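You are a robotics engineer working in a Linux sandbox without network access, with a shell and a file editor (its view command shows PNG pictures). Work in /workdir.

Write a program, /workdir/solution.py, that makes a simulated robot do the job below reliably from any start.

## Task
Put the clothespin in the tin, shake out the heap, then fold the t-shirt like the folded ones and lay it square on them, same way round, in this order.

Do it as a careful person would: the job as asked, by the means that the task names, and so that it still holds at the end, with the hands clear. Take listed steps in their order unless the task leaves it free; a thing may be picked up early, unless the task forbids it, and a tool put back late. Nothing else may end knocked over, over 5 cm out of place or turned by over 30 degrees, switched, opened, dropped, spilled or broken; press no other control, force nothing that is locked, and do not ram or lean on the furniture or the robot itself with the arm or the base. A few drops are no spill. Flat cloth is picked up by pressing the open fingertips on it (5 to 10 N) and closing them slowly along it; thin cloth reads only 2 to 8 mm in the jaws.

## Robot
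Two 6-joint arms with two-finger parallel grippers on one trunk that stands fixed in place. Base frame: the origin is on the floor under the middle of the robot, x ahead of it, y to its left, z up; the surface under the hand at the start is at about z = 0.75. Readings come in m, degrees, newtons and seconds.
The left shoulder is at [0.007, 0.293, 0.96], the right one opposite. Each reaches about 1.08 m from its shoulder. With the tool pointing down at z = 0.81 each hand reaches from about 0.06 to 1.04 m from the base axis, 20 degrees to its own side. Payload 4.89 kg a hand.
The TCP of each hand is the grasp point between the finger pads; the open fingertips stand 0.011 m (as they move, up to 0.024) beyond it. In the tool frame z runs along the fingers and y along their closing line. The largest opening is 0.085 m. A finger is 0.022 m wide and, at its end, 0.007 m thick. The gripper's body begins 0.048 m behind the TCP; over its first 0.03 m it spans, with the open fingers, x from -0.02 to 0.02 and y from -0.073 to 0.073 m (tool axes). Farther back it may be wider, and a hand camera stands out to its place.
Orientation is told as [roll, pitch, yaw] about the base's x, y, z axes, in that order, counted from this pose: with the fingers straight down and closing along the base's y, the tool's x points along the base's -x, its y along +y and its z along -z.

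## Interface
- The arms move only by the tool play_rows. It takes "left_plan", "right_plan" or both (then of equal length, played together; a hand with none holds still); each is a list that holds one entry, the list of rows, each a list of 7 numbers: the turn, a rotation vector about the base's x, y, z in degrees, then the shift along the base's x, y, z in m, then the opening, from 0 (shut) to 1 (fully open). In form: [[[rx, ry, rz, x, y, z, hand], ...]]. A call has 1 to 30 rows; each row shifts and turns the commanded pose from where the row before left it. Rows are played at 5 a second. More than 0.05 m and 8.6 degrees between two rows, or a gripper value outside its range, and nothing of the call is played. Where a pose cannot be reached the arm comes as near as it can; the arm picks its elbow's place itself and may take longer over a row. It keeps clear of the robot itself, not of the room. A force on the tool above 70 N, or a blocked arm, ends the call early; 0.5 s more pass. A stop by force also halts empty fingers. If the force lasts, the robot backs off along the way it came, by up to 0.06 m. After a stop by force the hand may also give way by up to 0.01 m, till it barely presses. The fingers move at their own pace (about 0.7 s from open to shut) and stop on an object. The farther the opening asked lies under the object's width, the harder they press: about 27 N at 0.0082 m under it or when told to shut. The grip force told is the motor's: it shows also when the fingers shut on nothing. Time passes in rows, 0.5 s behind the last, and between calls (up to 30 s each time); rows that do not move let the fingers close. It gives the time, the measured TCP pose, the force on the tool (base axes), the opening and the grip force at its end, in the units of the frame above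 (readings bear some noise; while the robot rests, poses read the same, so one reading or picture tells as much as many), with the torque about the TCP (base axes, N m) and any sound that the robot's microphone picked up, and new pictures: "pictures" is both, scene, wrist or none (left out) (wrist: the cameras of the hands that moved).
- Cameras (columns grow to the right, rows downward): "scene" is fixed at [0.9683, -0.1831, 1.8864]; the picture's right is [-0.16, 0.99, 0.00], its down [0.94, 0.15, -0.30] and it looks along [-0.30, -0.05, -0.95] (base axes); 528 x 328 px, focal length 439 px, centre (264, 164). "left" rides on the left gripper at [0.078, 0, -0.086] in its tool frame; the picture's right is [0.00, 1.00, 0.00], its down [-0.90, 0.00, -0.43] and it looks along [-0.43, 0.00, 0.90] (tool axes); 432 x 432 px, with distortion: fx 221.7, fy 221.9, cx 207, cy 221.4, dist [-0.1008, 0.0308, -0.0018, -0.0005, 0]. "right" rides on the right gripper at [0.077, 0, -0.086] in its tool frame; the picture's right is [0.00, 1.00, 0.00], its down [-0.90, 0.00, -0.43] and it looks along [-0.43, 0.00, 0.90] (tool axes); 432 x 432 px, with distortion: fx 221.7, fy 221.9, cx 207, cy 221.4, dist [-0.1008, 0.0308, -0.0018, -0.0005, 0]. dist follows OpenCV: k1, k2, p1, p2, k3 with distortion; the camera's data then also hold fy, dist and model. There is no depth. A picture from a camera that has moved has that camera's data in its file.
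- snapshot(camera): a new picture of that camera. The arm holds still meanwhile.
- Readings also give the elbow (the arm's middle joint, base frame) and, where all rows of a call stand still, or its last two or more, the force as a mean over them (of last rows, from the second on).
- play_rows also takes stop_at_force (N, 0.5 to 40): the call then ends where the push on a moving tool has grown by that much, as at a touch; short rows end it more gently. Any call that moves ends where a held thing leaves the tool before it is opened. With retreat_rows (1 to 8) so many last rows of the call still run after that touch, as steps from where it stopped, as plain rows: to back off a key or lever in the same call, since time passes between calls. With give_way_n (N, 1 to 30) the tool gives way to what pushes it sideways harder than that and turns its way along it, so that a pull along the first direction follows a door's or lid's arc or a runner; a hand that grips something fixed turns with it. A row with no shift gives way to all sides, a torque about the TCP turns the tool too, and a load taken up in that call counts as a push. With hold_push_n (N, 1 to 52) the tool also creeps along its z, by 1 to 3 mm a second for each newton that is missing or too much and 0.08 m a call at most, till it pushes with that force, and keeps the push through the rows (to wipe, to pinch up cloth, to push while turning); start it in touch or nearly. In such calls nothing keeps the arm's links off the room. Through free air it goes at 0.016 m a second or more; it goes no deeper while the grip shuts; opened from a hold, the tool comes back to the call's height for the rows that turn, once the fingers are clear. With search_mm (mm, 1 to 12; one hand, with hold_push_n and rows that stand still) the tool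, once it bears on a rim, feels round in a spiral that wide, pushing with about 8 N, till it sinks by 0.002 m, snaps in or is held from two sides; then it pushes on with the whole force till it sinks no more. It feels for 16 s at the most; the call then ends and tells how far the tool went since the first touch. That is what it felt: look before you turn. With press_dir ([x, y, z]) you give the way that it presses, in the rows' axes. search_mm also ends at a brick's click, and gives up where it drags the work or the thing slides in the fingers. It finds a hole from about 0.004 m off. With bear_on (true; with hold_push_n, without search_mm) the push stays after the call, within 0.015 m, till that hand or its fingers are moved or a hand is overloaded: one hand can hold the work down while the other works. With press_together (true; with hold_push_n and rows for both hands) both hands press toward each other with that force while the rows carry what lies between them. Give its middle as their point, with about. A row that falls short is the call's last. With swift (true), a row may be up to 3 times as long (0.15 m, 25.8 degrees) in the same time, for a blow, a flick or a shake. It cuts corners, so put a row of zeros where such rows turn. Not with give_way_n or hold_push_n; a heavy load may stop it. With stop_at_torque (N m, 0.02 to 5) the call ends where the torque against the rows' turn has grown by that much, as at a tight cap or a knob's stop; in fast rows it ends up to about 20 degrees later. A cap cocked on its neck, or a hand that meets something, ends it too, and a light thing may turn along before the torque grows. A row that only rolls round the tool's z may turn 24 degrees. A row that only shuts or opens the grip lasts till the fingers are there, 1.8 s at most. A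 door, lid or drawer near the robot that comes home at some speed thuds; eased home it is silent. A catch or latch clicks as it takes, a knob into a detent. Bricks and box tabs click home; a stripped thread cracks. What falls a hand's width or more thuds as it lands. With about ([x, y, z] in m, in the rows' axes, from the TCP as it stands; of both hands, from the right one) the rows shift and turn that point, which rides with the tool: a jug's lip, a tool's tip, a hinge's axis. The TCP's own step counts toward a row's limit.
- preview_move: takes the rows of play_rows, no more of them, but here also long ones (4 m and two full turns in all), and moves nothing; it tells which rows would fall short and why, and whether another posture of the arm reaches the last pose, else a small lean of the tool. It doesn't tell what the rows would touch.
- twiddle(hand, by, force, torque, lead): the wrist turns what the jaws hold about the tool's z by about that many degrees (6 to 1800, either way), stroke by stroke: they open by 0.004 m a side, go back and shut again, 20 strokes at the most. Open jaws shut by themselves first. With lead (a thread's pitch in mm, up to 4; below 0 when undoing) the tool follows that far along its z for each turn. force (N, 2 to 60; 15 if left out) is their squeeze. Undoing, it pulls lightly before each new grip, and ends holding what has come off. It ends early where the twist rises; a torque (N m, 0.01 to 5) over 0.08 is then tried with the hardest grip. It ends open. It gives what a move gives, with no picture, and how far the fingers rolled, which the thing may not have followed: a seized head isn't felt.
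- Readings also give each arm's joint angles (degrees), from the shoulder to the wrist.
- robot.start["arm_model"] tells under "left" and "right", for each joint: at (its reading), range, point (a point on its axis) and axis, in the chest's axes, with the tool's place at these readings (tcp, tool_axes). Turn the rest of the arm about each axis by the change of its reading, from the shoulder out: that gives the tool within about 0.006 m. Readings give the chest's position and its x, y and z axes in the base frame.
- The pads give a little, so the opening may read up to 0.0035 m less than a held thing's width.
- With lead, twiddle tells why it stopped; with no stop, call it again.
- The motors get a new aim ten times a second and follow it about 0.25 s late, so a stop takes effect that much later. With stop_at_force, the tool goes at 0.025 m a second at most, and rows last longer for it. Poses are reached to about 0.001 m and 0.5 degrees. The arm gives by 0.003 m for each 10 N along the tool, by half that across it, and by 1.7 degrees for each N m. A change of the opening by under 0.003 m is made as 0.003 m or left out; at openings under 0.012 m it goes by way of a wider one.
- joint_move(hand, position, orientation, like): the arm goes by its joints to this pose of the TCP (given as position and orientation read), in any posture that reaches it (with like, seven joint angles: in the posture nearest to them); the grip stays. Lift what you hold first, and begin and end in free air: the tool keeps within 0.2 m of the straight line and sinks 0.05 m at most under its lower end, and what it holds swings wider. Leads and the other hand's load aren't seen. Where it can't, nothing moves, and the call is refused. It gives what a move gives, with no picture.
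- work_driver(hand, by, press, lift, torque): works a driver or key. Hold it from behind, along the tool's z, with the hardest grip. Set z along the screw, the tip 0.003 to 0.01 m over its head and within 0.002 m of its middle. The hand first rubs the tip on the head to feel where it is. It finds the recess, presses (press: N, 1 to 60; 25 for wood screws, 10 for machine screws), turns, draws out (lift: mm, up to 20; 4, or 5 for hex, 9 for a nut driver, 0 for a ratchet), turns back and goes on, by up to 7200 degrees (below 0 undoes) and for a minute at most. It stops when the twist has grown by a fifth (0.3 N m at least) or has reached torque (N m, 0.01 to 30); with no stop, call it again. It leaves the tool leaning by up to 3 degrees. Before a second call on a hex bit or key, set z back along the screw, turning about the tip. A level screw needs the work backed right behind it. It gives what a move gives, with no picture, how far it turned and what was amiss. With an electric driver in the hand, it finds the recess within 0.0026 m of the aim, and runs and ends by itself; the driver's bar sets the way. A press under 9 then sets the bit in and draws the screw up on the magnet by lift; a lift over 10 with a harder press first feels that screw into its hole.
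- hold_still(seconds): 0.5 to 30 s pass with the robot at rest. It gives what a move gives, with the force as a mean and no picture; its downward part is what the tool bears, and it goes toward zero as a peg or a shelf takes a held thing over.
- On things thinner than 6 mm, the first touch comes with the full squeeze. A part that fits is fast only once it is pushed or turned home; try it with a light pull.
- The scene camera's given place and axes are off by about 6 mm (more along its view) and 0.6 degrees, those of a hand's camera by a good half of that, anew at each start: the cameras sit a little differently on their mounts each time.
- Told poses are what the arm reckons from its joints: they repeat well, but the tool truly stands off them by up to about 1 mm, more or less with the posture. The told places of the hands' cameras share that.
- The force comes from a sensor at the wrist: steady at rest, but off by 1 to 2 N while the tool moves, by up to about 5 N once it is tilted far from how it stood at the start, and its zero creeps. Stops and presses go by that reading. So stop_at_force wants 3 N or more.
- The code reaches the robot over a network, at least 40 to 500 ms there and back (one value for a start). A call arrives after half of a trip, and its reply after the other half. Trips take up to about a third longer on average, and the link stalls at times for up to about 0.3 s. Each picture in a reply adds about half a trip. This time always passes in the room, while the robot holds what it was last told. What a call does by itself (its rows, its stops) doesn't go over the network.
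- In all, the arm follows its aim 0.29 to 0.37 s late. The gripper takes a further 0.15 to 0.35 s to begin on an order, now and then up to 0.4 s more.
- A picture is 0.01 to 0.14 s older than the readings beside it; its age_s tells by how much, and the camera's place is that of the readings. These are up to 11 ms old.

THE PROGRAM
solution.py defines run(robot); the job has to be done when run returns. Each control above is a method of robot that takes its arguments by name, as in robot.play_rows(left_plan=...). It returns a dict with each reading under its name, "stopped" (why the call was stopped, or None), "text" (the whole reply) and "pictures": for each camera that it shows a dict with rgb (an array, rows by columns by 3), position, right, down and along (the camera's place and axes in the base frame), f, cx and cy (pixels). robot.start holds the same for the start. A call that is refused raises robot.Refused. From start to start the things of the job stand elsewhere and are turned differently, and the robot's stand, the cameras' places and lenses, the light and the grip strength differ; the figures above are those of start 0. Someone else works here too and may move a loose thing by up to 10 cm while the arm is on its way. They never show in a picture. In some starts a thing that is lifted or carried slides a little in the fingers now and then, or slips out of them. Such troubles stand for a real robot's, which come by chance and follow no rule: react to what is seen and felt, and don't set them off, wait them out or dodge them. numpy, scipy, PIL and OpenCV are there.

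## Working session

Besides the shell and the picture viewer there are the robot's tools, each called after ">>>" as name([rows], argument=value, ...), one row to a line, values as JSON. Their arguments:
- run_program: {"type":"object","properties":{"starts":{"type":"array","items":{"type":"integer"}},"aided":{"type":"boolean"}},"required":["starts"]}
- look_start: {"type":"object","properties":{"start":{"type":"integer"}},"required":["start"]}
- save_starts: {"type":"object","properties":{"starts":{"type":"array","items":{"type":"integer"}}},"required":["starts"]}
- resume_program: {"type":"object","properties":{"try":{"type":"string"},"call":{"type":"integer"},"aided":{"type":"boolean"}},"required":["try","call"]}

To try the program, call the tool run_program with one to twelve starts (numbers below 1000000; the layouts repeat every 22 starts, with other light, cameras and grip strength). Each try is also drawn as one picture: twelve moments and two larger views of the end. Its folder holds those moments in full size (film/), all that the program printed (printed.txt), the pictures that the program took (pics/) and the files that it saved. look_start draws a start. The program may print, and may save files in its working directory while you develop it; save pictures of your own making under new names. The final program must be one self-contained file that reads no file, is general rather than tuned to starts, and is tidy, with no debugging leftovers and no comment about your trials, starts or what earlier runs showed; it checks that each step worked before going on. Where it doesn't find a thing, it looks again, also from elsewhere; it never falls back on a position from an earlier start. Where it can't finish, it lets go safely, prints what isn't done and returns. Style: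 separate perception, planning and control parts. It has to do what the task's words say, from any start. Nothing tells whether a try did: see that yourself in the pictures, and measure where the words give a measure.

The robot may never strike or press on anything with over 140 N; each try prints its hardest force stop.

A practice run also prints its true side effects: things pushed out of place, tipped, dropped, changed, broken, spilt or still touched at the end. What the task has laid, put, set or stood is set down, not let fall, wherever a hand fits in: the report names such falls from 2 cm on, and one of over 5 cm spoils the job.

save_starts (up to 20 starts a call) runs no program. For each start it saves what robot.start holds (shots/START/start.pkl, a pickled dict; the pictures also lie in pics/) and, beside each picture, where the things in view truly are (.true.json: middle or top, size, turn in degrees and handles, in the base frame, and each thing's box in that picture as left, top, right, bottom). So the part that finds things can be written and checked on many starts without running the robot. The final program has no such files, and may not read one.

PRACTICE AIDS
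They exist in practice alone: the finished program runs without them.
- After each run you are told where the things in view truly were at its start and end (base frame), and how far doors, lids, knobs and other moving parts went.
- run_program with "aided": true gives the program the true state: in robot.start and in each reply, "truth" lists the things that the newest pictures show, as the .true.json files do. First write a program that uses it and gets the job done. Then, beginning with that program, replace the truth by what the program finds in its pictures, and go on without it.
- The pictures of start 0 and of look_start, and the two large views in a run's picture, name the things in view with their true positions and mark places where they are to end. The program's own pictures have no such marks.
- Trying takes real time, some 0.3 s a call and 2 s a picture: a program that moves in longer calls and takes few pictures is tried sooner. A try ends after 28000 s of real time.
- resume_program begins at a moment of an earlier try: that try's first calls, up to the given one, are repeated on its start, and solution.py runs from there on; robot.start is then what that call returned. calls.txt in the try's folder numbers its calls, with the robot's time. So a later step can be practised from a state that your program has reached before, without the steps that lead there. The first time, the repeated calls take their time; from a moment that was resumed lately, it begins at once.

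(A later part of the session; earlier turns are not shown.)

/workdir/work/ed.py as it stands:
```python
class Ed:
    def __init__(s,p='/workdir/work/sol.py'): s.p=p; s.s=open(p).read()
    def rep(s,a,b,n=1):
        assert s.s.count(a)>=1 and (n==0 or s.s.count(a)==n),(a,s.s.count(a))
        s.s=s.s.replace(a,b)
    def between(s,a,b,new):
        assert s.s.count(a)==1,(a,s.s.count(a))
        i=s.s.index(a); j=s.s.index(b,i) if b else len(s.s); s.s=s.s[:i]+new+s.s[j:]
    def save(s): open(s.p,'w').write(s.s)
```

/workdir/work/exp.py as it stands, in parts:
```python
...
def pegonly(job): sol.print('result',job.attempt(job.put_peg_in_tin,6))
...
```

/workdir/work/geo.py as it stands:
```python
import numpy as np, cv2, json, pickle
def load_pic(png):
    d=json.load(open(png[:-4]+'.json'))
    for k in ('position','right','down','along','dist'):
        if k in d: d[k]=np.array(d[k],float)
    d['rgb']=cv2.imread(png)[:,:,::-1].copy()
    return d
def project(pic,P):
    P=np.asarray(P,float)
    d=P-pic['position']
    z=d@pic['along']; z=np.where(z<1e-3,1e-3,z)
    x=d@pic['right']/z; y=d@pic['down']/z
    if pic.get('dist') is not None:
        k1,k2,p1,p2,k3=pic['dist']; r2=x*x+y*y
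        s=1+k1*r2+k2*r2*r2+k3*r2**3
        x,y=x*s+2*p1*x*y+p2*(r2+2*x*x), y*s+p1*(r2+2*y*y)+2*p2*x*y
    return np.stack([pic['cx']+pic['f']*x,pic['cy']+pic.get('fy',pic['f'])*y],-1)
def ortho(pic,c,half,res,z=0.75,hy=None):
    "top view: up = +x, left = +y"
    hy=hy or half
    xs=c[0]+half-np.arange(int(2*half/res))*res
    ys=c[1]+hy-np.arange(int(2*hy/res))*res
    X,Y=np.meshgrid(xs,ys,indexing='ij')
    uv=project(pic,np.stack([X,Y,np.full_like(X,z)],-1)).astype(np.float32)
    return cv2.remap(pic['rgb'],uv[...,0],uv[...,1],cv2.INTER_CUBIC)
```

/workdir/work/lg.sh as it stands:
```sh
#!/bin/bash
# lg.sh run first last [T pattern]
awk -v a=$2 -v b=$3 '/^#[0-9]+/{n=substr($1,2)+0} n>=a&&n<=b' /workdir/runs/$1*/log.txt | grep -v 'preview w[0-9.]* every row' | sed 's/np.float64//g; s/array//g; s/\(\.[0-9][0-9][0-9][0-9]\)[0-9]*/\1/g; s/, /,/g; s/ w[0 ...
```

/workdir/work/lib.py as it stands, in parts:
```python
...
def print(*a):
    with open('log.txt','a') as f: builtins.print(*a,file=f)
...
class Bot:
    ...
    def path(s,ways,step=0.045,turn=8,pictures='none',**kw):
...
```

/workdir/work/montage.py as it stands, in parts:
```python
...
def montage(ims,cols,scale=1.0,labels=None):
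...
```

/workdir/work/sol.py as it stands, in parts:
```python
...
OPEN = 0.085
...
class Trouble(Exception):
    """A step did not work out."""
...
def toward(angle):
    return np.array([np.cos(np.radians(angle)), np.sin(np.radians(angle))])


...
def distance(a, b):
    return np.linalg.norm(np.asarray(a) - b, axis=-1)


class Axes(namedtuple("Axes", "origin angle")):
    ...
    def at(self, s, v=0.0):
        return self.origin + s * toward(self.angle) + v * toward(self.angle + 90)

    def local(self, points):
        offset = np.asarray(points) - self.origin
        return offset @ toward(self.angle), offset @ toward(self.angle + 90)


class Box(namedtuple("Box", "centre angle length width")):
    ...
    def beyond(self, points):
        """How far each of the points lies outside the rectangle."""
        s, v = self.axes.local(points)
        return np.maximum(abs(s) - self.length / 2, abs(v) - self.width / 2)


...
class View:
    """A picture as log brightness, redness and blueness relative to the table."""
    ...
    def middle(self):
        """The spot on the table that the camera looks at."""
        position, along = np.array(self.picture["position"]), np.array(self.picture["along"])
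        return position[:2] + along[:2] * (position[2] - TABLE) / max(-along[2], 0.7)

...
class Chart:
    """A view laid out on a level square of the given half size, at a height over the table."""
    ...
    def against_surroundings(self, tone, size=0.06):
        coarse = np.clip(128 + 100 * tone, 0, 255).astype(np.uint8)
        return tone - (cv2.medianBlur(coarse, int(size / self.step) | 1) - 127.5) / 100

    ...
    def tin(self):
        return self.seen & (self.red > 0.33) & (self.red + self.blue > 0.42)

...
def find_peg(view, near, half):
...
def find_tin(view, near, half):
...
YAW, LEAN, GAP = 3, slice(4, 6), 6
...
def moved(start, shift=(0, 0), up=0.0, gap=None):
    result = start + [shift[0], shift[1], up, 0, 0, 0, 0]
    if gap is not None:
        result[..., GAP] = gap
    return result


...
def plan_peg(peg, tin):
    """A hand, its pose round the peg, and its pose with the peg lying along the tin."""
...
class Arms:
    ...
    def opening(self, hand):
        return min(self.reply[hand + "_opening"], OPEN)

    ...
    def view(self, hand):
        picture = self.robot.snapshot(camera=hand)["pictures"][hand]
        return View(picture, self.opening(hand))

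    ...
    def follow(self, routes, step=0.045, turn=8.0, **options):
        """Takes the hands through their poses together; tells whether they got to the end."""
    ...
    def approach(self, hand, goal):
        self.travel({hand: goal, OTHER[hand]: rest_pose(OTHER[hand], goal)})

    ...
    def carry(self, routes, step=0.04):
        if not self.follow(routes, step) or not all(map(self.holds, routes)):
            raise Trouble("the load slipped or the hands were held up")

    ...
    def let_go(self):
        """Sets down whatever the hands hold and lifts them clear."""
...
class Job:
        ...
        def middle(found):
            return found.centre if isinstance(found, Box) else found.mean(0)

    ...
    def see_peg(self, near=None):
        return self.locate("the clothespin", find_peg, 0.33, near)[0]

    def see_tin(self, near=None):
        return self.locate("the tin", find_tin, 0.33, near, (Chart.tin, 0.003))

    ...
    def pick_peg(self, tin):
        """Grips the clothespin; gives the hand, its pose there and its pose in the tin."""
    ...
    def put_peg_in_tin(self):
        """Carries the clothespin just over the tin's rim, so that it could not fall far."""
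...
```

```bash
cd /workdir/work; python3 - <<'E'
from ed import Ed
e=Ed()
e.between('    def pick_peg(self, tin):','    def put_peg_in_tin(self):','''    def pick_peg(self, tin):
        """Grips the clothespin; gives the hand, its pose there and its pose in the tin."""
        arms, peg = self.arms, self.see_peg()
        for _ in range(4):
            hand, take, put = plan_peg(peg, tin)
            arms.approach(hand, moved(take, up=0.09, gap=OPEN))
            expected, peg = peg, find_peg(arms.view(hand), peg.centre, 0.2)
            if peg is None:
                peg = self.see_peg(expected.centre)
            elif distance(peg.centre, expected.centre) < 0.015:
                break
        else:
            raise Trouble("the clothespin does not stay in its place")
        take[:2] = peg.centre
        if tin.beyond(peg.centre) < 0.04:    # the fingers open only below the tin's rim
            arms.follow({hand: [moved(take, up=up, gap=0) for up in (0.07, 0.045)]})
            arms.follow({hand: [moved(take, up=0.02, gap=0)]}, stop_at_force=4)
        arms.follow({hand: [moved(take, up=0.022)]})
        arms.follow({hand: [take]}, stop_at_force=8)
        arms.follow({hand: [moved(take, gap=0)]})
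        if not 0.01 < arms.opening(hand) < 0.025:
            raise Trouble("the fingers missed the clothespin")
        return hand, take, put

''')
e.rep("lean * toward(yaw), 0.05)","lean * toward(yaw), 0.044)")
e.save()
E
cat >> exp.py <<'E'
def dropat(job,s,v,ang=0):
    arms=job.arms; tin,_=job.see_tin(); hand,take,put=job.pick_peg(tin)
    a=tin.axes; ls,lv=a.local(take[:2]); p=moved(put,up=0.046); p[:2]=a.at(np.sign(ls)*s,np.sign(lv)*v); p[YAW]+=ang
    arms.carry({hand:[moved(take,up=0.052,gap=0),p]})
    arms.follow({hand:[moved(p,gap=0.03)]*2}); arms.let_go()
    pegonly(job)
def shifted(job,d):
    orig=job.pick_peg; 
    def pp(tin):
        h,t,p=orig(tin); p[:2]+=d; return h,t,p
    job.pick_peg=pp; o=sol.shows_tin_at
    sol.shows_tin_at=lambda v,t:(sol.print('at',o(v,t),o(v,t._replace(centre=t.centre+d))),o(v,t._replace(centre=t.centre+d)))[1]
    pegonly(job)
E
cat > queue.txt <<'E'
dropat(job,0.03,0.056)
dropat(job,0.05,0.06,10)
dropat(job,0.085,0.03)
dropat(job,0.068,0.02,15)
dropat(job,0.05,0.01)
dropat(job,0.04,0.045,25)
shifted(job,np.array([0.05,0.04]))
shifted(job,np.array([-0.02,0.0]))
E
```

```text
(no output)
```

>>> run_program(starts=[233,234,236,239,241,224,225,226], aided=true)

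```text
start 233: the program ran to its end; ended at 12 s after 12 calls; force stops 0; side effects: none; picture: runs/051_start233/film.png
truly, at the start (base frame, m): clothespin middle [0.629, -0.221, 0.758], turned -104.0 degrees; peg tin top [0.815, -0.473, 0.754], turned -81.0 degrees; blue t-shirt middle [0.592, 0.205, 0.782], its own corners (two of the hem, then the upper outer ends) [[0.595, 0.126, 0.751], [0.588, 0.198, 0.751], [0.691, 0.252, 0.751], [0.514, 0.152, 0.751]], the middle of its top edge [0.616, 0.288, 0.755], 21% lying open; sponge middle [0.77, 0.3, 0.766]; folded t-shirt middle [0.601, -0.563, 0.781], turned -83.0 degrees; pencil middle [0.85, 0.21, 0.754], turned -2.0 degrees; folded t-shirt middle [0.603, -0.567, 0.76], turned -86.0 degrees; rose stem middle [0.88, 0.12, 0.752], turned 0.0 degrees; rose stem middle [0.88, 0.155, 0.752], turned 2.0 degrees
truly, at the end (base frame, m): clothespin middle [0.655, -0.184, 0.759], turned -98.0 degrees; peg tin top [0.815, -0.473, 0.754], turned -81.0 degrees; blue t-shirt middle [0.592, 0.205, 0.782], its own corners (two of the hem, then the upper outer ends) [[0.595, 0.126, 0.751], [0.588, 0.198, 0.751], [0.691, 0.252, 0.751], [0.514, 0.152, 0.751]], the middle of its top edge [0.616, 0.288, 0.755], 21% lying open; tin middle [0.815, -0.473, 0.767], turned -81.0 degrees; folded t-shirt middle [0.601, -0.563, 0.781], turned -83.0 degrees; folded t-shirt middle [0.603, -0.567, 0.76], turned -86.0 degrees; sponge middle [0.77, 0.3, 0.766]; paper square middle [0.97, 0.01, 0.751], its own corners [[0.917, 0.056, 0.75], [0.924, -0.043, 0.751], [1.023, -0.037, 0.75], [1.016, 0.063, 0.751]], 100% lying open; wide three-petal cone middle [0.982, -0.454, 0.768], its own corners [[0.947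, -0.42, 0.766], [0.954, -0.493, 0.759], [0.973, -0.493, 0.78], [1.007, -0.448, 0.753]], 49% lying open; rose stem middle [0.88, 0.12, 0.752], turned 0.0 degrees

start 234: the program ran to its end; ended at 259 s after 297 calls; force stops 0; side effects: none; picture: runs/051_start234/film.png
truly, at the start (base frame, m): clothespin middle [0.43, -0.148, 0.758], turned -93.0 degrees; peg tin top [0.658, -0.435, 0.754], turned -87.0 degrees; blue t-shirt middle [0.4, 0.307, 0.782], its own corners (two of the hem, then the upper outer ends) [[0.41, 0.229, 0.751], [0.396, 0.3, 0.751], [0.494, 0.364, 0.751], [0.327, 0.247, 0.751]], the middle of its top edge [0.416, 0.392, 0.755], 21% lying open; sponge middle [0.62, 0.35, 0.766]; pencil middle [0.7, 0.26, 0.754], turned -2.0 degrees; rose stem middle [0.73, 0.17, 0.752], turned 0.0 degrees; rose stem middle [0.73, 0.205, 0.752], turned 2.0 degrees; tin middle [0.658, -0.435, 0.767], turned -87.0 degrees; folded t-shirt middle [0.454, -0.475, 0.781], turned -87.0 degrees; paper offcut middle [0.751, 0.333, 0.75], its own corners [[0.731, 0.34, 0.75], [0.747, 0.303, 0.75], [0.75, 0.302, 0.75], [0.77, 0.358, 0.75]], 100% lying open; folded t-shirt middle [0.455, -0.482, 0.76], turned -90.0 degrees
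truly, at the end (base frame, m): clothespin middle [0.6, -0.393, 0.758], turned -84.0 degrees; peg tin top [0.658, -0.435, 0.754], turned -87.0 degrees; blue t-shirt middle [0.4, 0.307, 0.782], its own corners (two of the hem, then the upper outer ends) [[0.41, 0.229, 0.751], [0.396, 0.3, 0.751], [0.494, 0.364, 0.751], [0.327, 0.247, 0.751]], the middle of its top edge [0.416, 0.392, 0.755], 21% lying open; folded t-shirt middle [0.454, -0.475, 0.781], turned -87.0 degrees; folded t-shirt middle [0.455, -0.482, 0.76], turned -90.0 degrees; tin middle [0.658, -0.435, 0.767], turned -87.0 degrees; wide three-petal cone middle [0.832, -0.404, 0.768], its own corners [[0.797, -0.37, 0.766], [0.804, -0.443, 0.759], [0.823, -0.443, 0.78], [0.858, -0.398, 0.753]], 49% lying open; narrow three-petal cone middle [0.829, -0.486, 0.777], its own corners [[0.803, -0.457, 0.752], [0.817, -0.524, 0.752], [0.854, -0.514, 0.752], [0.859, -0.459, 0.751]], 67% lying open
truly, parts that move: hot glue stick slides from 0 (shut) to 70 (open) mm: 0 at the start, 0 to 0 on the way, 0 at the end; glue gun trigger slides from 0 (shut) to 12 (open) mm: -0 at the start, -0 to -0 on the way, -0 at the end; glue gun switch slides from 0 (shut) to 9 (open) mm: 0 at the start, 0 to 0 on the way, 0 at the end; glue nozzle turns from 0 (shut) to 120 (open) degrees: 120 at the start, 120 to 120 on the way, 120 at the end

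start 236: the program ran to its end; ended at 23 s after 18 calls; force stops 0; side effects: none; picture: runs/051_start236/film.png
truly, at the start (base frame, m): clothespin middle [0.671, -0.03, 0.758], turned -22.0 degrees; peg tin top [0.857, -0.327, 0.754], turned -89.0 degrees; blue t-shirt middle [0.598, 0.355, 0.782], its own corners (two of the hem, then the upper outer ends) [[0.6, 0.276, 0.751], [0.594, 0.348, 0.751], [0.698, 0.402, 0.751], [0.52, 0.302, 0.751]], the middle of its top edge [0.623, 0.438, 0.755], 21% lying open; folded t-shirt middle [0.644, -0.341, 0.781], turned -87.0 degrees; folded t-shirt middle [0.645, -0.348, 0.76], turned -89.0 degrees; sponge middle [0.82, 0.45, 0.766]; pencil middle [0.9, 0.36, 0.754], turned -2.0 degrees; rose stem middle [0.93, 0.305, 0.752], turned 2.0 degrees; rose stem middle [0.93, 0.27, 0.752], turned 0.0 degrees
truly, at the end (base frame, m): clothespin middle [0.844, -0.29, 0.781], turned -90.0 degrees; peg tin top [0.857, -0.327, 0.754], turned -89.0 degrees; blue t-shirt middle [0.598, 0.355, 0.782], its own corners (two of the hem, then the upper outer ends) [[0.6, 0.276, 0.751], [0.594, 0.348, 0.751], [0.698, 0.402, 0.751], [0.52, 0.302, 0.751]], the middle of its top edge [0.623, 0.438, 0.755], 21% lying open; tin middle [0.857, -0.327, 0.767], turned -89.0 degrees; wide three-petal cone middle [1.032, -0.304, 0.768], its own corners [[0.997, -0.27, 0.766], [1.004, -0.343, 0.759], [1.023, -0.343, 0.78], [1.058, -0.298, 0.753]], 49% lying open; narrow three-petal cone middle [1.029, -0.386, 0.777], its own corners [[1.003, -0.357, 0.752], [1.017, -0.424, 0.752], [1.054, -0.414, 0.752], [1.059, -0.359, 0.751]], 67% lying open; wide two-petal cone middle [1.096, -0.436, 0.761], its own corners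 [[1.066, -0.429, 0.773], [1.086, -0.463, 0.751], [1.097, -0.47, 0.765], [1.114, -0.421, 0.754]], 47% lying open; flattened three-petal cone middle [1.109, -0.214, 0.762], its own corners [[1.101, -0.193, 0.751], [1.074, -0.242, 0.75], [1.16, -0.258, 0.755], [1.105, -0.192, 0.753]], 62% lying open; folded t-shirt middle [0.644, -0.341, 0.781], turned -87.0 degrees; folded t-shirt middle [0.645, -0.348, 0.76], turned -89.0 degrees; narrow two-petal cone middle [1.172, -0.469, 0.757], its own corners [[1.147, -0.474, 0.765], [1.146, -0.475, 0.759], [1.171, -0.495, 0.761], [1.185, -0.455, 0.753]], 100% lying open; paper bud middle [1.12, -0.569, 0.754], its own corners [[1.104, -0.558, 0.755], [1.102, -0.572, 0.755], [1.135, -0.575, 0.752], [1.136, -0.571, 0.752]], 100% lying open; paper calyx middle [1.16, -0.04, 0.766], its own corners [[1.138, -0.019, 0.75], [1.134, -0.054, 0.75], [1.165, -0.07, 0.75], [1.173, -0.013, 0.75]], 100% lying open; sponge middle [0.82, 0.45, 0.766]; small paper leaf middle [1.281, -0.26, 0.752], its own corners [[1.271, -0.23, 0.751], [1.267, -0.268, 0.762], [1.288, -0.291, 0.75], [1.298, -0.253, 0.75]], 100% lying open

start 239: the program ran to its end; ended at 29 s after 23 calls; force stops 0; side effects: none; picture: runs/051_start239/film.png
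truly, at the start (base frame, m): clothespin middle [0.52, -0.049, 0.758], turned -2.0 degrees; peg tin top [0.757, -0.349, 0.754], turned -95.0 degrees; blue t-shirt middle [0.52, 0.316, 0.782], its own corners (two of the hem, then the upper outer ends) [[0.542, 0.239, 0.751], [0.518, 0.308, 0.751], [0.606, 0.386, 0.751], [0.457, 0.245, 0.751]], the middle of its top edge [0.524, 0.403, 0.755], 21% lying open; sponge middle [0.72, 0.45, 0.766]; pencil middle [0.8, 0.36, 0.754], turned -2.0 degrees; folded t-shirt middle [0.546, -0.368, 0.781], turned -92.0 degrees; folded t-shirt middle [0.545, -0.379, 0.76], turned -94.0 degrees; rose stem middle [0.83, 0.305, 0.752], turned 2.0 degrees; rose stem middle [0.83, 0.27, 0.752], turned 0.0 degrees; paper offcut middle [0.851, 0.433, 0.75], its own corners [[0.831, 0.44, 0.75], [0.847, 0.403, 0.75], [0.85, 0.402, 0.75], [0.87, 0.458, 0.75]], 100% lying open; tin middle [0.757, -0.349, 0.767], turned -95.0 degrees; paper offcut middle [0.957, 0.412, 0.75], its own corners [[0.927, 0.401, 0.75], [0.929, 0.398, 0.75], [0.97, 0.396, 0.75], [0.973, 0.439, 0.75]], 100% lying open
truly, at the end (base frame, m): clothespin middle [0.756, -0.35, 0.762], turned 85.0 degrees; peg tin top [0.757, -0.349, 0.754], turned -95.0 degrees; blue t-shirt middle [0.52, 0.316, 0.782], its own corners (two of the hem, then the upper outer ends) [[0.542, 0.239, 0.751], [0.518, 0.308, 0.751], [0.606, 0.386, 0.751], [0.457, 0.245, 0.751]], the middle of its top edge [0.524, 0.403, 0.755], 21% lying open; tin middle [0.757, -0.349, 0.767], turned -95.0 degrees; wide three-petal cone middle [0.932, -0.304, 0.768], its own corners [[0.897, -0.27, 0.766], [0.904, -0.343, 0.759], [0.923, -0.343, 0.78], [0.958, -0.298, 0.753]], 49% lying open; narrow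 three-petal cone middle [0.929, -0.386, 0.777], its own corners [[0.903, -0.357, 0.752], [0.917, -0.424, 0.752], [0.954, -0.414, 0.752], [0.959, -0.359, 0.751]], 67% lying open; wide two-petal cone middle [0.996, -0.436, 0.761], its own corners [[0.966, -0.429, 0.773], [0.986, -0.463, 0.751], [0.997, -0.47, 0.765], [1.014, -0.421, 0.754]], 47% lying open; flattened three-petal cone middle [1.009, -0.214, 0.762], its own corners [[1.001, -0.193, 0.751], [0.974, -0.242, 0.75], [1.06, -0.258, 0.755], [1.005, -0.192, 0.753]], 62% lying open; folded t-shirt middle [0.546, -0.368, 0.781], turned -92.0 degrees; narrow two-petal cone middle [1.072, -0.469, 0.757], its own corners [[1.047, -0.474, 0.765], [1.046, -0.475, 0.759], [1.071, -0.495, 0.761], [1.085, -0.455, 0.753]], 100% lying open; folded t-shirt middle [0.545, -0.379, 0.76], turned -94.0 degrees; paper bud middle [1.02, -0.569, 0.754], its own corners [[1.004, -0.558, 0.755], [1.002, -0.572, 0.755], [1.035, -0.575, 0.752], [1.036, -0.571, 0.752]], 100% lying open; sponge middle [0.72, 0.45, 0.766]; pencil middle [0.8, 0.36, 0.754], turned -2.0 degrees; small paper leaf middle [1.181, -0.26, 0.752], its own corners [[1.171, -0.23, 0.751], [1.167, -0.268, 0.762], [1.188, -0.291, 0.75], [1.198, -0.253, 0.75]], 100% lying open; rose stem middle [0.83, 0.305, 0.752], turned 2.0 degrees

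start 241: the program ran to its end; ended at 23 s after 18 calls; force stops 0; side effects: none; picture: runs/051_start241/film.png
truly, at the start (base frame, m): clothespin middle [0.554, -0.205, 0.758], turned -13.0 degrees; peg tin top [0.769, -0.456, 0.754], turned -90.0 degrees; blue t-shirt middle [0.518, 0.18, 0.782], its own corners (two of the hem, then the upper outer ends) [[0.533, 0.102, 0.751], [0.516, 0.173, 0.751], [0.61, 0.241, 0.751], [0.449, 0.116, 0.751]], the middle of its top edge [0.531, 0.266, 0.755], 21% lying open; sponge middle [0.72, 0.3, 0.766]; pencil middle [0.8, 0.21, 0.754], turned -2.0 degrees; folded t-shirt middle [0.553, -0.428, 0.781], turned -86.0 degrees; paper offcut middle [0.851, 0.283, 0.75], its own corners [[0.831, 0.291, 0.75], [0.847, 0.253, 0.75], [0.85, 0.252, 0.75], [0.87, 0.308, 0.75]], 100% lying open; rose stem middle [0.83, 0.155, 0.752], turned 2.0 degrees; rose stem middle [0.83, 0.12, 0.752], turned 0.0 degrees; folded t-shirt middle [0.555, -0.435, 0.76], turned -89.0 degrees; tin middle [0.769, -0.456, 0.767], turned -90.0 degrees; paper offcut middle [0.956, 0.262, 0.75], its own corners [[0.927, 0.251, 0.75], [0.929, 0.248, 0.75], [0.97, 0.246, 0.75], [0.973, 0.289, 0.75]], 100% lying open; wide three-petal cone middle [0.932, -0.453, 0.768], its own corners [[0.897, -0.42, 0.766], [0.905, -0.493, 0.759], [0.923, -0.493, 0.78], [0.958, -0.447, 0.753]], 49% lying open; narrow three-petal cone middle [0.929, -0.536, 0.777], its own corners [[0.903, -0.507, 0.752], [0.917, -0.574, 0.752], [0.954, -0.564, 0.752], [0.96, -0.509, 0.751]], 67% lying open; paper offcut middle [1.008, 0.216, 0.75], its own corners [[0.983, 0.235, 0.75], [1.017, 0.185, 0.75], [1.02, 0.187, 0.75], [1.025, 0.228, 0.75]], 100%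 lying open; paper square middle [0.92, 0.01, 0.751], its own corners [[0.867, 0.056, 0.75], [0.874, -0.043, 0.751], [0.973, -0.036, 0.75], [0.966, 0.063, 0.751]], 100% lying open
truly, at the end (base frame, m): clothespin middle [0.745, -0.418, 0.782], turned -80.0 degrees; peg tin top [0.769, -0.456, 0.754], turned -90.0 degrees; blue t-shirt middle [0.518, 0.18, 0.782], its own corners (two of the hem, then the upper outer ends) [[0.533, 0.102, 0.751], [0.516, 0.173, 0.751], [0.61, 0.241, 0.751], [0.449, 0.116, 0.751]], the middle of its top edge [0.531, 0.266, 0.755], 21% lying open; wide three-petal cone middle [0.932, -0.453, 0.768], its own corners [[0.897, -0.42, 0.766], [0.905, -0.493, 0.759], [0.923, -0.493, 0.78], [0.958, -0.447, 0.753]], 49% lying open; tin middle [0.769, -0.456, 0.767], turned -90.0 degrees; narrow three-petal cone middle [0.929, -0.536, 0.777], its own corners [[0.903, -0.507, 0.752], [0.917, -0.574, 0.752], [0.954, -0.564, 0.752], [0.96, -0.509, 0.751]], 67% lying open; flattened three-petal cone middle [1.009, -0.364, 0.762], its own corners [[1.001, -0.342, 0.751], [0.974, -0.392, 0.75], [1.06, -0.408, 0.755], [1.005, -0.342, 0.753]], 62% lying open; wide two-petal cone middle [0.996, -0.586, 0.761], its own corners [[0.966, -0.578, 0.773], [0.986, -0.613, 0.751], [0.997, -0.62, 0.765], [1.014, -0.571, 0.754]], 47% lying open; folded t-shirt middle [0.553, -0.428, 0.781], turned -86.0 degrees; sponge middle [0.72, 0.3, 0.766]; narrow two-petal cone middle [1.072, -0.618, 0.757], its own corners [[1.047, -0.624, 0.765], [1.046, -0.625, 0.759], [1.071, -0.645, 0.761], [1.085, -0.605, 0.753]], 100% lying open; folded t-shirt middle [0.555, -0.435, 0.76], turned -89.0 degrees; paper bud middle [1.02, -0.719, 0.754], its own corners [[1.004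, -0.708, 0.755], [1.002, -0.722, 0.755], [1.035, -0.725, 0.752], [1.036, -0.721, 0.752]], 100% lying open; paper calyx middle [1.06, -0.19, 0.766], its own corners [[1.038, -0.169, 0.75], [1.034, -0.204, 0.75], [1.065, -0.219, 0.75], [1.073, -0.163, 0.75]], 100% lying open; small paper leaf middle [1.181, -0.41, 0.752], its own corners [[1.171, -0.379, 0.751], [1.167, -0.418, 0.762], [1.188, -0.441, 0.75], [1.198, -0.403, 0.75]], 100% lying open; pencil middle [0.8, 0.21, 0.754], turned -2.0 degrees

start 224: the program ran to its end; ended at 60 s after 36 calls; force stops 0; side effects: none; picture: runs/051_start224/film.png
truly, at the start (base frame, m): clothespin middle [0.363, 0.117, 0.758], turned 118.0 degrees; peg tin top [0.554, -0.137, 0.754], turned -88.0 degrees; blue t-shirt middle [0.297, 0.602, 0.782], its own corners (two of the hem, then the upper outer ends) [[0.306, 0.524, 0.751], [0.293, 0.595, 0.751], [0.392, 0.657, 0.751], [0.223, 0.543, 0.751]], the middle of its top edge [0.315, 0.687, 0.755], 21% lying open; sponge middle [0.52, 0.65, 0.766]; pencil middle [0.6, 0.56, 0.754], turned -2.0 degrees; tin middle [0.554, -0.137, 0.767], turned -88.0 degrees; paper offcut middle [0.651, 0.633, 0.75], its own corners [[0.631, 0.64, 0.75], [0.647, 0.603, 0.75], [0.65, 0.602, 0.75], [0.67, 0.658, 0.75]], 100% lying open; rose stem middle [0.63, 0.505, 0.752], turned 2.0 degrees; rose stem middle [0.63, 0.47, 0.752], turned 0.0 degrees; folded t-shirt middle [0.349, -0.218, 0.781], turned -94.0 degrees; folded t-shirt middle [0.347, -0.231, 0.76], turned -97.0 degrees; flattened three-petal cone middle [0.809, -0.014, 0.762], its own corners [[0.801, 0.007, 0.751], [0.774, -0.042, 0.75], [0.86, -0.058, 0.755], [0.805, 0.008, 0.753]], 62%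 lying open
truly, at the end (base frame, m): clothespin middle [0.558, -0.134, 0.762], turned 90.0 degrees; peg tin top [0.554, -0.137, 0.754], turned -88.0 degrees; blue t-shirt middle [0.297, 0.602, 0.782], its own corners (two of the hem, then the upper outer ends) [[0.306, 0.524, 0.751], [0.293, 0.595, 0.751], [0.392, 0.657, 0.751], [0.223, 0.543, 0.751]], the middle of its top edge [0.315, 0.687, 0.755], 21% lying open; tin middle [0.554, -0.137, 0.767], turned -88.0 degrees; wide three-petal cone middle [0.732, -0.104, 0.768], its own corners [[0.697, -0.07, 0.766], [0.705, -0.143, 0.759], [0.723, -0.143, 0.78], [0.758, -0.098, 0.753]], 49% lying open; narrow three-petal cone middle [0.729, -0.186, 0.777], its own corners [[0.703, -0.157, 0.752], [0.717, -0.224, 0.752], [0.754, -0.214, 0.752], [0.76, -0.159, 0.751]], 67% lying open; wide two-petal cone middle [0.796, -0.236, 0.761], its own corners [[0.766, -0.228, 0.773], [0.786, -0.263, 0.751], [0.797, -0.27, 0.765], [0.814, -0.221, 0.754]], 47% lying open; flattened three-petal cone middle [0.809, -0.014, 0.762], its own corners [[0.801, 0.007, 0.751], [0.774, -0.042, 0.75], [0.86, -0.058, 0.755], [0.805, 0.008, 0.753]], 62% lying open; rose stem middle [0.63, 0.47, 0.752], turned 0.0 degrees; rose stem middle [0.63, 0.505, 0.752], turned 2.0 degrees; pencil middle [0.6, 0.56, 0.754], turned -2.0 degrees; folded t-shirt middle [0.349, -0.218, 0.781], turned -94.0 degrees; narrow two-petal cone middle [0.872, -0.269, 0.757], its own corners [[0.847, -0.274, 0.765], [0.846, -0.275, 0.759], [0.871, -0.295, 0.761], [0.885, -0.255, 0.753]], 100% lying open; folded t-shirt middle [0.347, -0.231, 0.76], turned -97.0 degrees; paper square middle [0.72, 0.36, 0.751], its own corners [[0.667, 0.406, 0.75], [0.674, 0.307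, 0.751], [0.773, 0.313, 0.75], [0.766, 0.413, 0.751]], 100% lying open; sponge middle [0.52, 0.65, 0.766]

start 225: the program ran to its end; ended at 346 s after 273 calls; force stops 0; side effects: none; picture: runs/051_start225/film.png
truly, at the start (base frame, m): clothespin middle [0.476, 0.046, 0.758], turned 74.0 degrees; peg tin top [0.71, -0.3, 0.754], turned -90.0 degrees; blue t-shirt middle [0.459, 0.399, 0.782], its own corners (two of the hem, then the upper outer ends) [[0.465, 0.32, 0.751], [0.455, 0.392, 0.751], [0.556, 0.45, 0.751], [0.383, 0.342, 0.751]], the middle of its top edge [0.48, 0.483, 0.755], 21% lying open; sponge middle [0.67, 0.5, 0.766]; pencil middle [0.75, 0.41, 0.754], turned -2.0 degrees; paper offcut middle [0.801, 0.483, 0.75], its own corners [[0.781, 0.49, 0.75], [0.797, 0.453, 0.75], [0.8, 0.452, 0.75], [0.82, 0.508, 0.75]], 100% lying open; rose stem middle [0.78, 0.355, 0.752], turned 2.0 degrees; rose stem middle [0.78, 0.32, 0.752], turned 0.0 degrees
truly, at the end (base frame, m): clothespin middle [0.682, -0.222, 0.782], turned 87.0 degrees; peg tin top [0.71, -0.3, 0.754], turned -90.0 degrees; blue t-shirt middle [0.459, 0.399, 0.782], its own corners (two of the hem, then the upper outer ends) [[0.465, 0.32, 0.751], [0.455, 0.392, 0.751], [0.556, 0.45, 0.751], [0.383, 0.342, 0.751]], the middle of its top edge [0.48, 0.483, 0.755], 21% lying open; folded t-shirt middle [0.513, -0.322, 0.781], turned -88.0 degrees; folded t-shirt middle [0.512, -0.33, 0.76], turned -91.0 degrees; tin middle [0.71, -0.3, 0.767], turned -90.0 degrees
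truly, parts that move: glue nozzle turns from 0 (shut) to 120 (open) degrees: 120 at the start, 120 to 120 on the way, 120 at the end

start 226: the program ran to its end; ended at 287 s after 243 calls; force stops 0; side effects: none; picture: runs/051_start226/film.png
truly, at the start (base frame, m): clothespin middle [0.55, -0.242, 0.758], turned 107.0 degrees; peg tin top [0.755, -0.545, 0.754], turned -92.0 degrees; blue t-shirt middle [0.538, 0.208, 0.782], its own corners (two of the hem, then the upper outer ends) [[0.546, 0.13, 0.751], [0.534, 0.201, 0.751], [0.634, 0.263, 0.751], [0.463, 0.15, 0.751]], the middle of its top edge [0.556, 0.293, 0.755], 21% lying open; folded t-shirt middle [0.557, -0.611, 0.781], turned -83.0 degrees; sponge middle [0.72, 0.25, 0.766]; folded t-shirt middle [0.559, -0.616, 0.76], turned -86.0 degrees; tin middle [0.755, -0.545, 0.767], turned -92.0 degrees; pencil middle [0.8, 0.16, 0.754], turned -2.0 degrees; rose stem middle [0.83, 0.105, 0.752], turned 2.0 degrees; rose stem middle [0.83, 0.07, 0.752], turned 0.0 degrees; paper offcut middle [0.851, 0.233, 0.75], its own corners [[0.831, 0.24, 0.75], [0.847, 0.203, 0.75], [0.85, 0.202, 0.75], [0.87, 0.258, 0.75]], 100% lying open; wide three-petal cone middle [0.932, -0.504, 0.768], its own corners [[0.896, -0.47, 0.766], [0.904, -0.543, 0.759], [0.923, -0.543, 0.78], [0.957, -0.498, 0.753]], 49% lying open
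truly, at the end (base frame, m): clothespin middle [0.694, -0.515, 0.758], turned 83.0 degrees; peg tin top [0.755, -0.545, 0.754], turned -92.0 degrees; blue t-shirt middle [0.538, 0.208, 0.782], its own corners (two of the hem, then the upper outer ends) [[0.546, 0.13, 0.751], [0.534, 0.201, 0.751], [0.634, 0.263, 0.751], [0.463, 0.15, 0.751]], the middle of its top edge [0.556, 0.293, 0.755], 21% lying open; folded t-shirt middle [0.557, -0.611, 0.781], turned -83.0 degrees; folded t-shirt middle [0.559, -0.616, 0.76], turned -86.0 degrees; tin middle [0.755, -0.545, 0.767], turned -92.0 degrees
truly, parts that move: glue gun switch slides from 0 (shut) to 9 (open) mm: 0 at the start, 0 to 0 on the way, 0 at the end
```

```bash
cd /workdir; for s in 233 234 236 239 241 224 225 226; do echo "== $s"; grep "  \* \|Error\|Trouble" runs/051_start$s/log.txt | uniq -c | cut -c1-130 | head -8; done; python3 - <<'E'
import sys,glob,re; sys.path.insert(0,'/workdir/work')
from geo import *; from montage import montage; import sol
from sol import *
ims=[];lab=[]
for s in (234,226,225,236,241,239):
    d=f'/workdir/runs/051_start{s}'; fs=[f for f in sorted(glob.glob(d+'/pics/*.png')) if '/000_' not in f]
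    k=[i for i,l in enumerate(l for l in open(d+'/log.txt') if 'snapshot' in l and l.startswith('#')) if 'pick_peg' in l][0]+1
    p=load_pic(fs[k]); v=View(p,0.085); tin=find_tin(v,v.middle(),0.4); print(s,fs[k],tin)
    c=tin.centre if tin else v.middle()
    im=ortho(p,c,0.13,0.001,0.765)[:,:,::-1].copy(); ims.append(im); lab.append(str(s))
cv2.imwrite('/workdir/work/o.png',montage(ims,6,1,lab))
E
```

```text
== 233
      1   * variant dropat(job,0.04,0.045,25)
      1     raise Trouble("the fingers missed the clothespin")
      1 sol.Trouble: the fingers missed the clothespin
== 234
      1   * variant dropat(job,0.05,0.06,10)
      6   * trouble: the clothespin is nowhere to be seen
      1     raise Trouble(reason)
      1 sol.Trouble: the clothespin is nowhere to be seen
== 236
      1   * variant dropat(job,0.05,0.01)
      1   * result True
== 239
      1   * variant shifted(job,np.array([-0.02,0.0]))
      1   * at True False
      1   * result True
== 241
      1   * variant dropat(job,0.068,0.02,15)
      1   * result True
== 224
      1   * variant shifted(job,np.array([0.05,0.04]))
      1   * trouble: the fingers missed the clothespin
      1   * at False False
      1   * result True
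== 225
      1   * variant dropat(job,0.085,0.03)
      6   * trouble: the clothespin is nowhere to be seen
      1     raise Trouble(reason)
      1 sol.Trouble: the clothespin is nowhere to be seen
== 226
      1   * variant dropat(job,0.03,0.056)
      6   * trouble: the clothespin is nowhere to be seen
      1     raise Trouble(reason)
      1 sol.Trouble: the clothespin is nowhere to be seen
234 /workdir/runs/051_start234/pics/022_right.png Box(centre=array([ 0.65503013, -0.43477678]), angle=94.08556079864502, length=0.1235424056649208, width=0.08962876349687576)
226 /workdir/runs/051_start226/pics/022_right.png Box(centre=array([ 0.75573248, -0.54301226]), angle=90.0, length=0.12200003862380981, width=0.09200000762939453)
225 /workdir/runs/051_start225/pics/023_right.png Box(centre=array([ 0.71339428, -0.30510265]), angle=90.0, length=0.12199997901916504, width=0.08799998462200165)
236 /workdir/runs/051_start236/pics/021_right.png Box(centre=array([ 0.85227323, -0.32431513]), angle=90.0, length=0.12399998307228088, width=0.0899999737739563)
241 /workdir/runs/051_start241/pics/021_right.png Box(centre=array([ 0.76795167, -0.46310812]), angle=90.0, length=0.12199997901916504, width=0.09000003337860107)
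239 /workdir/runs/051_start239/pics/016_right.png None
```

View /workdir/work/o.png

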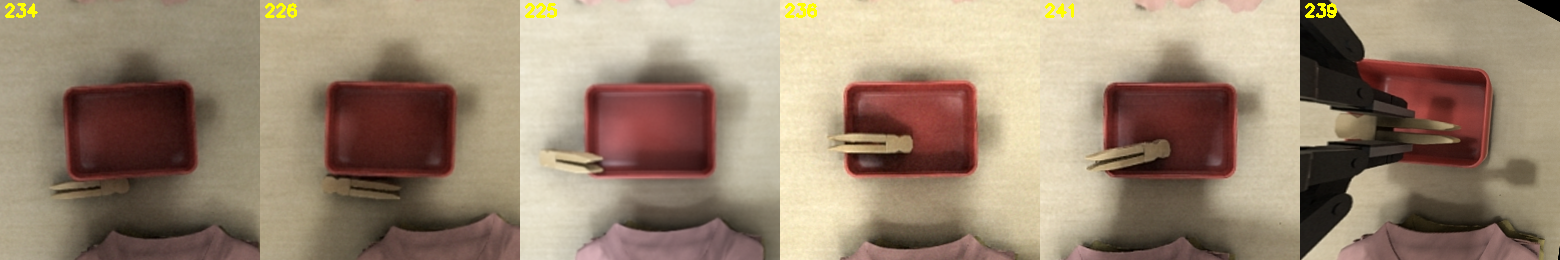

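```bash
cd /workdir; W=170 bash work/lg.sh 051_start233 6 13 'clothespin' | head -14; W=170 bash work/lg.sh 051_start224 6 16 'clothespin'; grep -h "T clothespin" runs/04[189]_start*/log.txt | wc -l; for d in runs/04[189]_start*; do grep -c "missed" $d/log.txt; done | tr '\n' ' '; W=170 bash work/lg.sh 049_start235 8 30 'clothespin' | grep -v "look<"
```

```text
#6 snapshot {'camera': 'right'} view<look<look<locate
#8 7.0 n5 travel<approach<pick_peg L [0.52,0.334,1.061] [0,0,0] F[0.3,-0.1,-0.1] o0.0853 R [0.625,-0.216,0.853] [0,0,80] F[0.6,0.0,-0.2] o0.0853 
#9 snapshot {'camera': 'right'} view<pick_peg<dropat<<module>
#10 9.0 n2 pick_peg<dropat<<module> R [0.624,-0.224,0.797] [0,0,79] F[1.2,-0.6,0.4] o0.0443 
      T clothespin [0.669,-0.187,0.758] -104.0
#11 10.5 n1 pick_peg<dropat<<module> R [0.625,-0.224,0.788] [0,0,79] F[-0.5,0.2,2.3] o0.0443 STOP stopped in row 1 (right hand): the force on the tool changed by as much 
      > stopped in row 1 (right hand): the force on the tool changed by as much as was asked; the commanded pose now lies on the row's line,as far along as the tool got
      T clothespin [0.669,-0.187,0.758] -103.0
#12 12.3 n1 pick_peg<dropat<<module> R [0.623,-0.223,0.777] [0,0,79] F[0.8,-0.3,-0.2] o0.0000 
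      T clothespin [0.655,-0.184,0.759] -98.0
Traceback (most recent call last):
  File "/workdir/work/harness.py",line 44,in launch
    try: fn(p)
         ~~^^^
#6 snapshot {'camera': 'left'} view<look<look<locate
#8 11.9 n9 travel<approach<pick_peg L [0.52,0.666,1.061] [0,0,0] F[0.6,-1.0,-1.0] o0.0853 R [0.365,0.116,0.854] [0,0,-63] F[-0.2,-0.2,-0.1] o0.0853 
#9 snapshot {'camera': 'right'} view<pick_peg<pp<put_peg_in_tin
#10 14.6 n2 pick_peg<pp<put_peg_in_tin R [0.369,0.116,0.796] [0,0,-63] F[-0.4,-0.6,-0.1] o0.0441 
      T clothespin [0.288,0.087,0.758] 137.0
#11 16.6 n1 pick_peg<pp<put_peg_in_tin R [0.368,0.116,0.775] [0,0,-63] F[-0.1,-0.3,-0.2] o0.0441 
#12 18.5 n1 pick_peg<pp<put_peg_in_tin R [0.369,0.115,0.776] [0,0,-63] F[-0.2,-0.4,-0.2] o0.0000 
  * trouble: the fingers missed the clothespin
#13 20.7 n6 let_go<pegonly L [0.519,0.666,1.072] [0,0,0] F[0.0,-0.7,-0.5] o0.0400 R [0.369,0.115,0.922] [0,0,-63] F[-0.4,-0.5,0.3] o0.0400 
#15 24.0 n4 travel<look<look L [0.52,0.417,1.06] [0,0,0] F[0.5,0.0,-1.0] o0.0853 R [0.62,-0.132,0.985] [0,7,0] F[-0.1,-0.7,-0.2] o0.0853 
#16 snapshot {'camera': 'right'} view<look<look<locate
148
0 0 0 0 0 0 0 0 0 0 0 0 1 0 0 0 1 0 0 0 0 0 #8 10.8 n7 travel<approach<put_peg_in_tin L [0.52,0.464,1.06] [0,0,0] F[0.1,-0.3,1.0] o0.0852 R [0.623,-0.087,0.854] [0,0,-82] F[-0.4,-0.5,0.3] o0.0852 
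#9 snapshot {'camera': 'right'} view<put_peg_in_tin<done
#10 12.6 n2 put_peg_in_tin<done R [0.629,-0.091,0.798] [0,0,-82] F[-0.7,-0.8,0.8] o0.0504 
#11 14.4 n1 put_peg_in_tin<done R [0.628,-0.091,0.774] [0,0,-82] F[-0.1,-1.1,0.9] o0.0504 
#12 16.3 n1 put_peg_in_tin<done R [0.63,-0.091,0.777] [0,0,-82] F[-0.5,-0.8,0.6] o0.0168 
      T clothespin [0.63,-0.093,0.758] 98.0
#13 18.1 n12 carry<put_peg_in_tin R [0.675,-0.17,0.87] [0,0,-82] F[-0.6,0.2,0.6] o0.0000 STOP stopped in row 5 (right hand): the held thing left the tool; the commanded p
      > stopped in row 5 (right hand): the held thing left the tool; the commanded pose is now the measured one
      T clothespin [0.63,-0.096,0.758] 98.0
  * trouble: the load slipped or the hands were held up
#14 19.8 n4 let_go<done L [0.52,0.464,1.072] [0,0,0] F[0.0,-0.2,0.6] o0.0396 R [0.675,-0.171,0.922] [0,0,-82] F[0.2,0.0,-0.1] o0.0399 
#22 30.7 n7 travel<approach<put_peg_in_tin L [0.52,0.461,1.061] [0,0,0] F[0.1,-0.3,0.7] o0.0852 R [0.627,-0.089,0.853] [0,0,-81] F[0.4,-1.3,0.6] o0.0849 
#23 snapshot {'camera': 'right'} view<put_peg_in_tin<done
#24 32.4 n2 put_peg_in_tin<done R [0.631,-0.095,0.799] [0,0,-81] F[-0.1,-0.5,1.1] o0.0501 
      T clothespin [0.57,-0.111,0.758] 87.0
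#25 34.4 n1 put_peg_in_tin<done R [0.631,-0.095,0.773] [0,0,-81] F[-0.1,-0.8,1.0] o0.0501 
      T clothespin [0.551,-0.115,0.758] 86.0
#26 36.2 n1 put_peg_in_tin<done R [0.632,-0.095,0.777] [0,0,-81] F[-0.2,-0.7,-0.2] o0.0000 
  * trouble: the fingers missed the clothespin
#27 38.3 n6 let_go<done L [0.519,0.46,1.072] [0,0,0] F[0.1,-0.1,0.2] o0.0396 R [0.631,-0.095,0.922] [0,0,-81] F[0.0,-0.8,0.4] o0.0399 
```

```bash
cd /workdir/work; cat > pegdbg.py <<'E'
import sys,glob,re; sys.path.insert(0,'/workdir/work')
from geo import *; from montage import montage; import sol
from sol import *
ims=[];lab=[]
for s,n in ((234,22),(226,22),(225,23),(236,21),(241,21)):
    p=load_pic(glob.glob(f'/workdir/runs/051_start{s}/pics/{n:03d}*.png')[0]); v=View(p,0.085); tin=find_tin(v,v.middle(),0.4)
    ch=Chart(v,tin.centre,0.13,0.01)
    t=ch.against_surroundings(ch.red-ch.blue)
    g=lambda a,lo,hi: np.dstack([np.clip((a-lo)/(hi-lo)*255,0,255).astype(np.uint8)]*3)
    m=g(t,-0.1,0.3).copy(); m[ch.tin()]=(0,0,200); m[(t>0.085)&~ch.tin()]=(0,255,255)
    ims+= [m,g(ch.red,-0.1,0.4),g(ch.blue,-0.3,0.1)]; lab+=[str(s),'red','blue']
ims=[cv2.resize(i,(260,260),interpolation=cv2.INTER_NEAREST) for i in ims]
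o=[0,3,6,9,12,1,4,7,10,13,2,5,8,11,14]
cv2.imwrite('/workdir/work/o.png',montage([ims[i] for i in o],5,1,[lab[i] for i in o]))
E
python3 pegdbg.py
```

```text
(no output)
```

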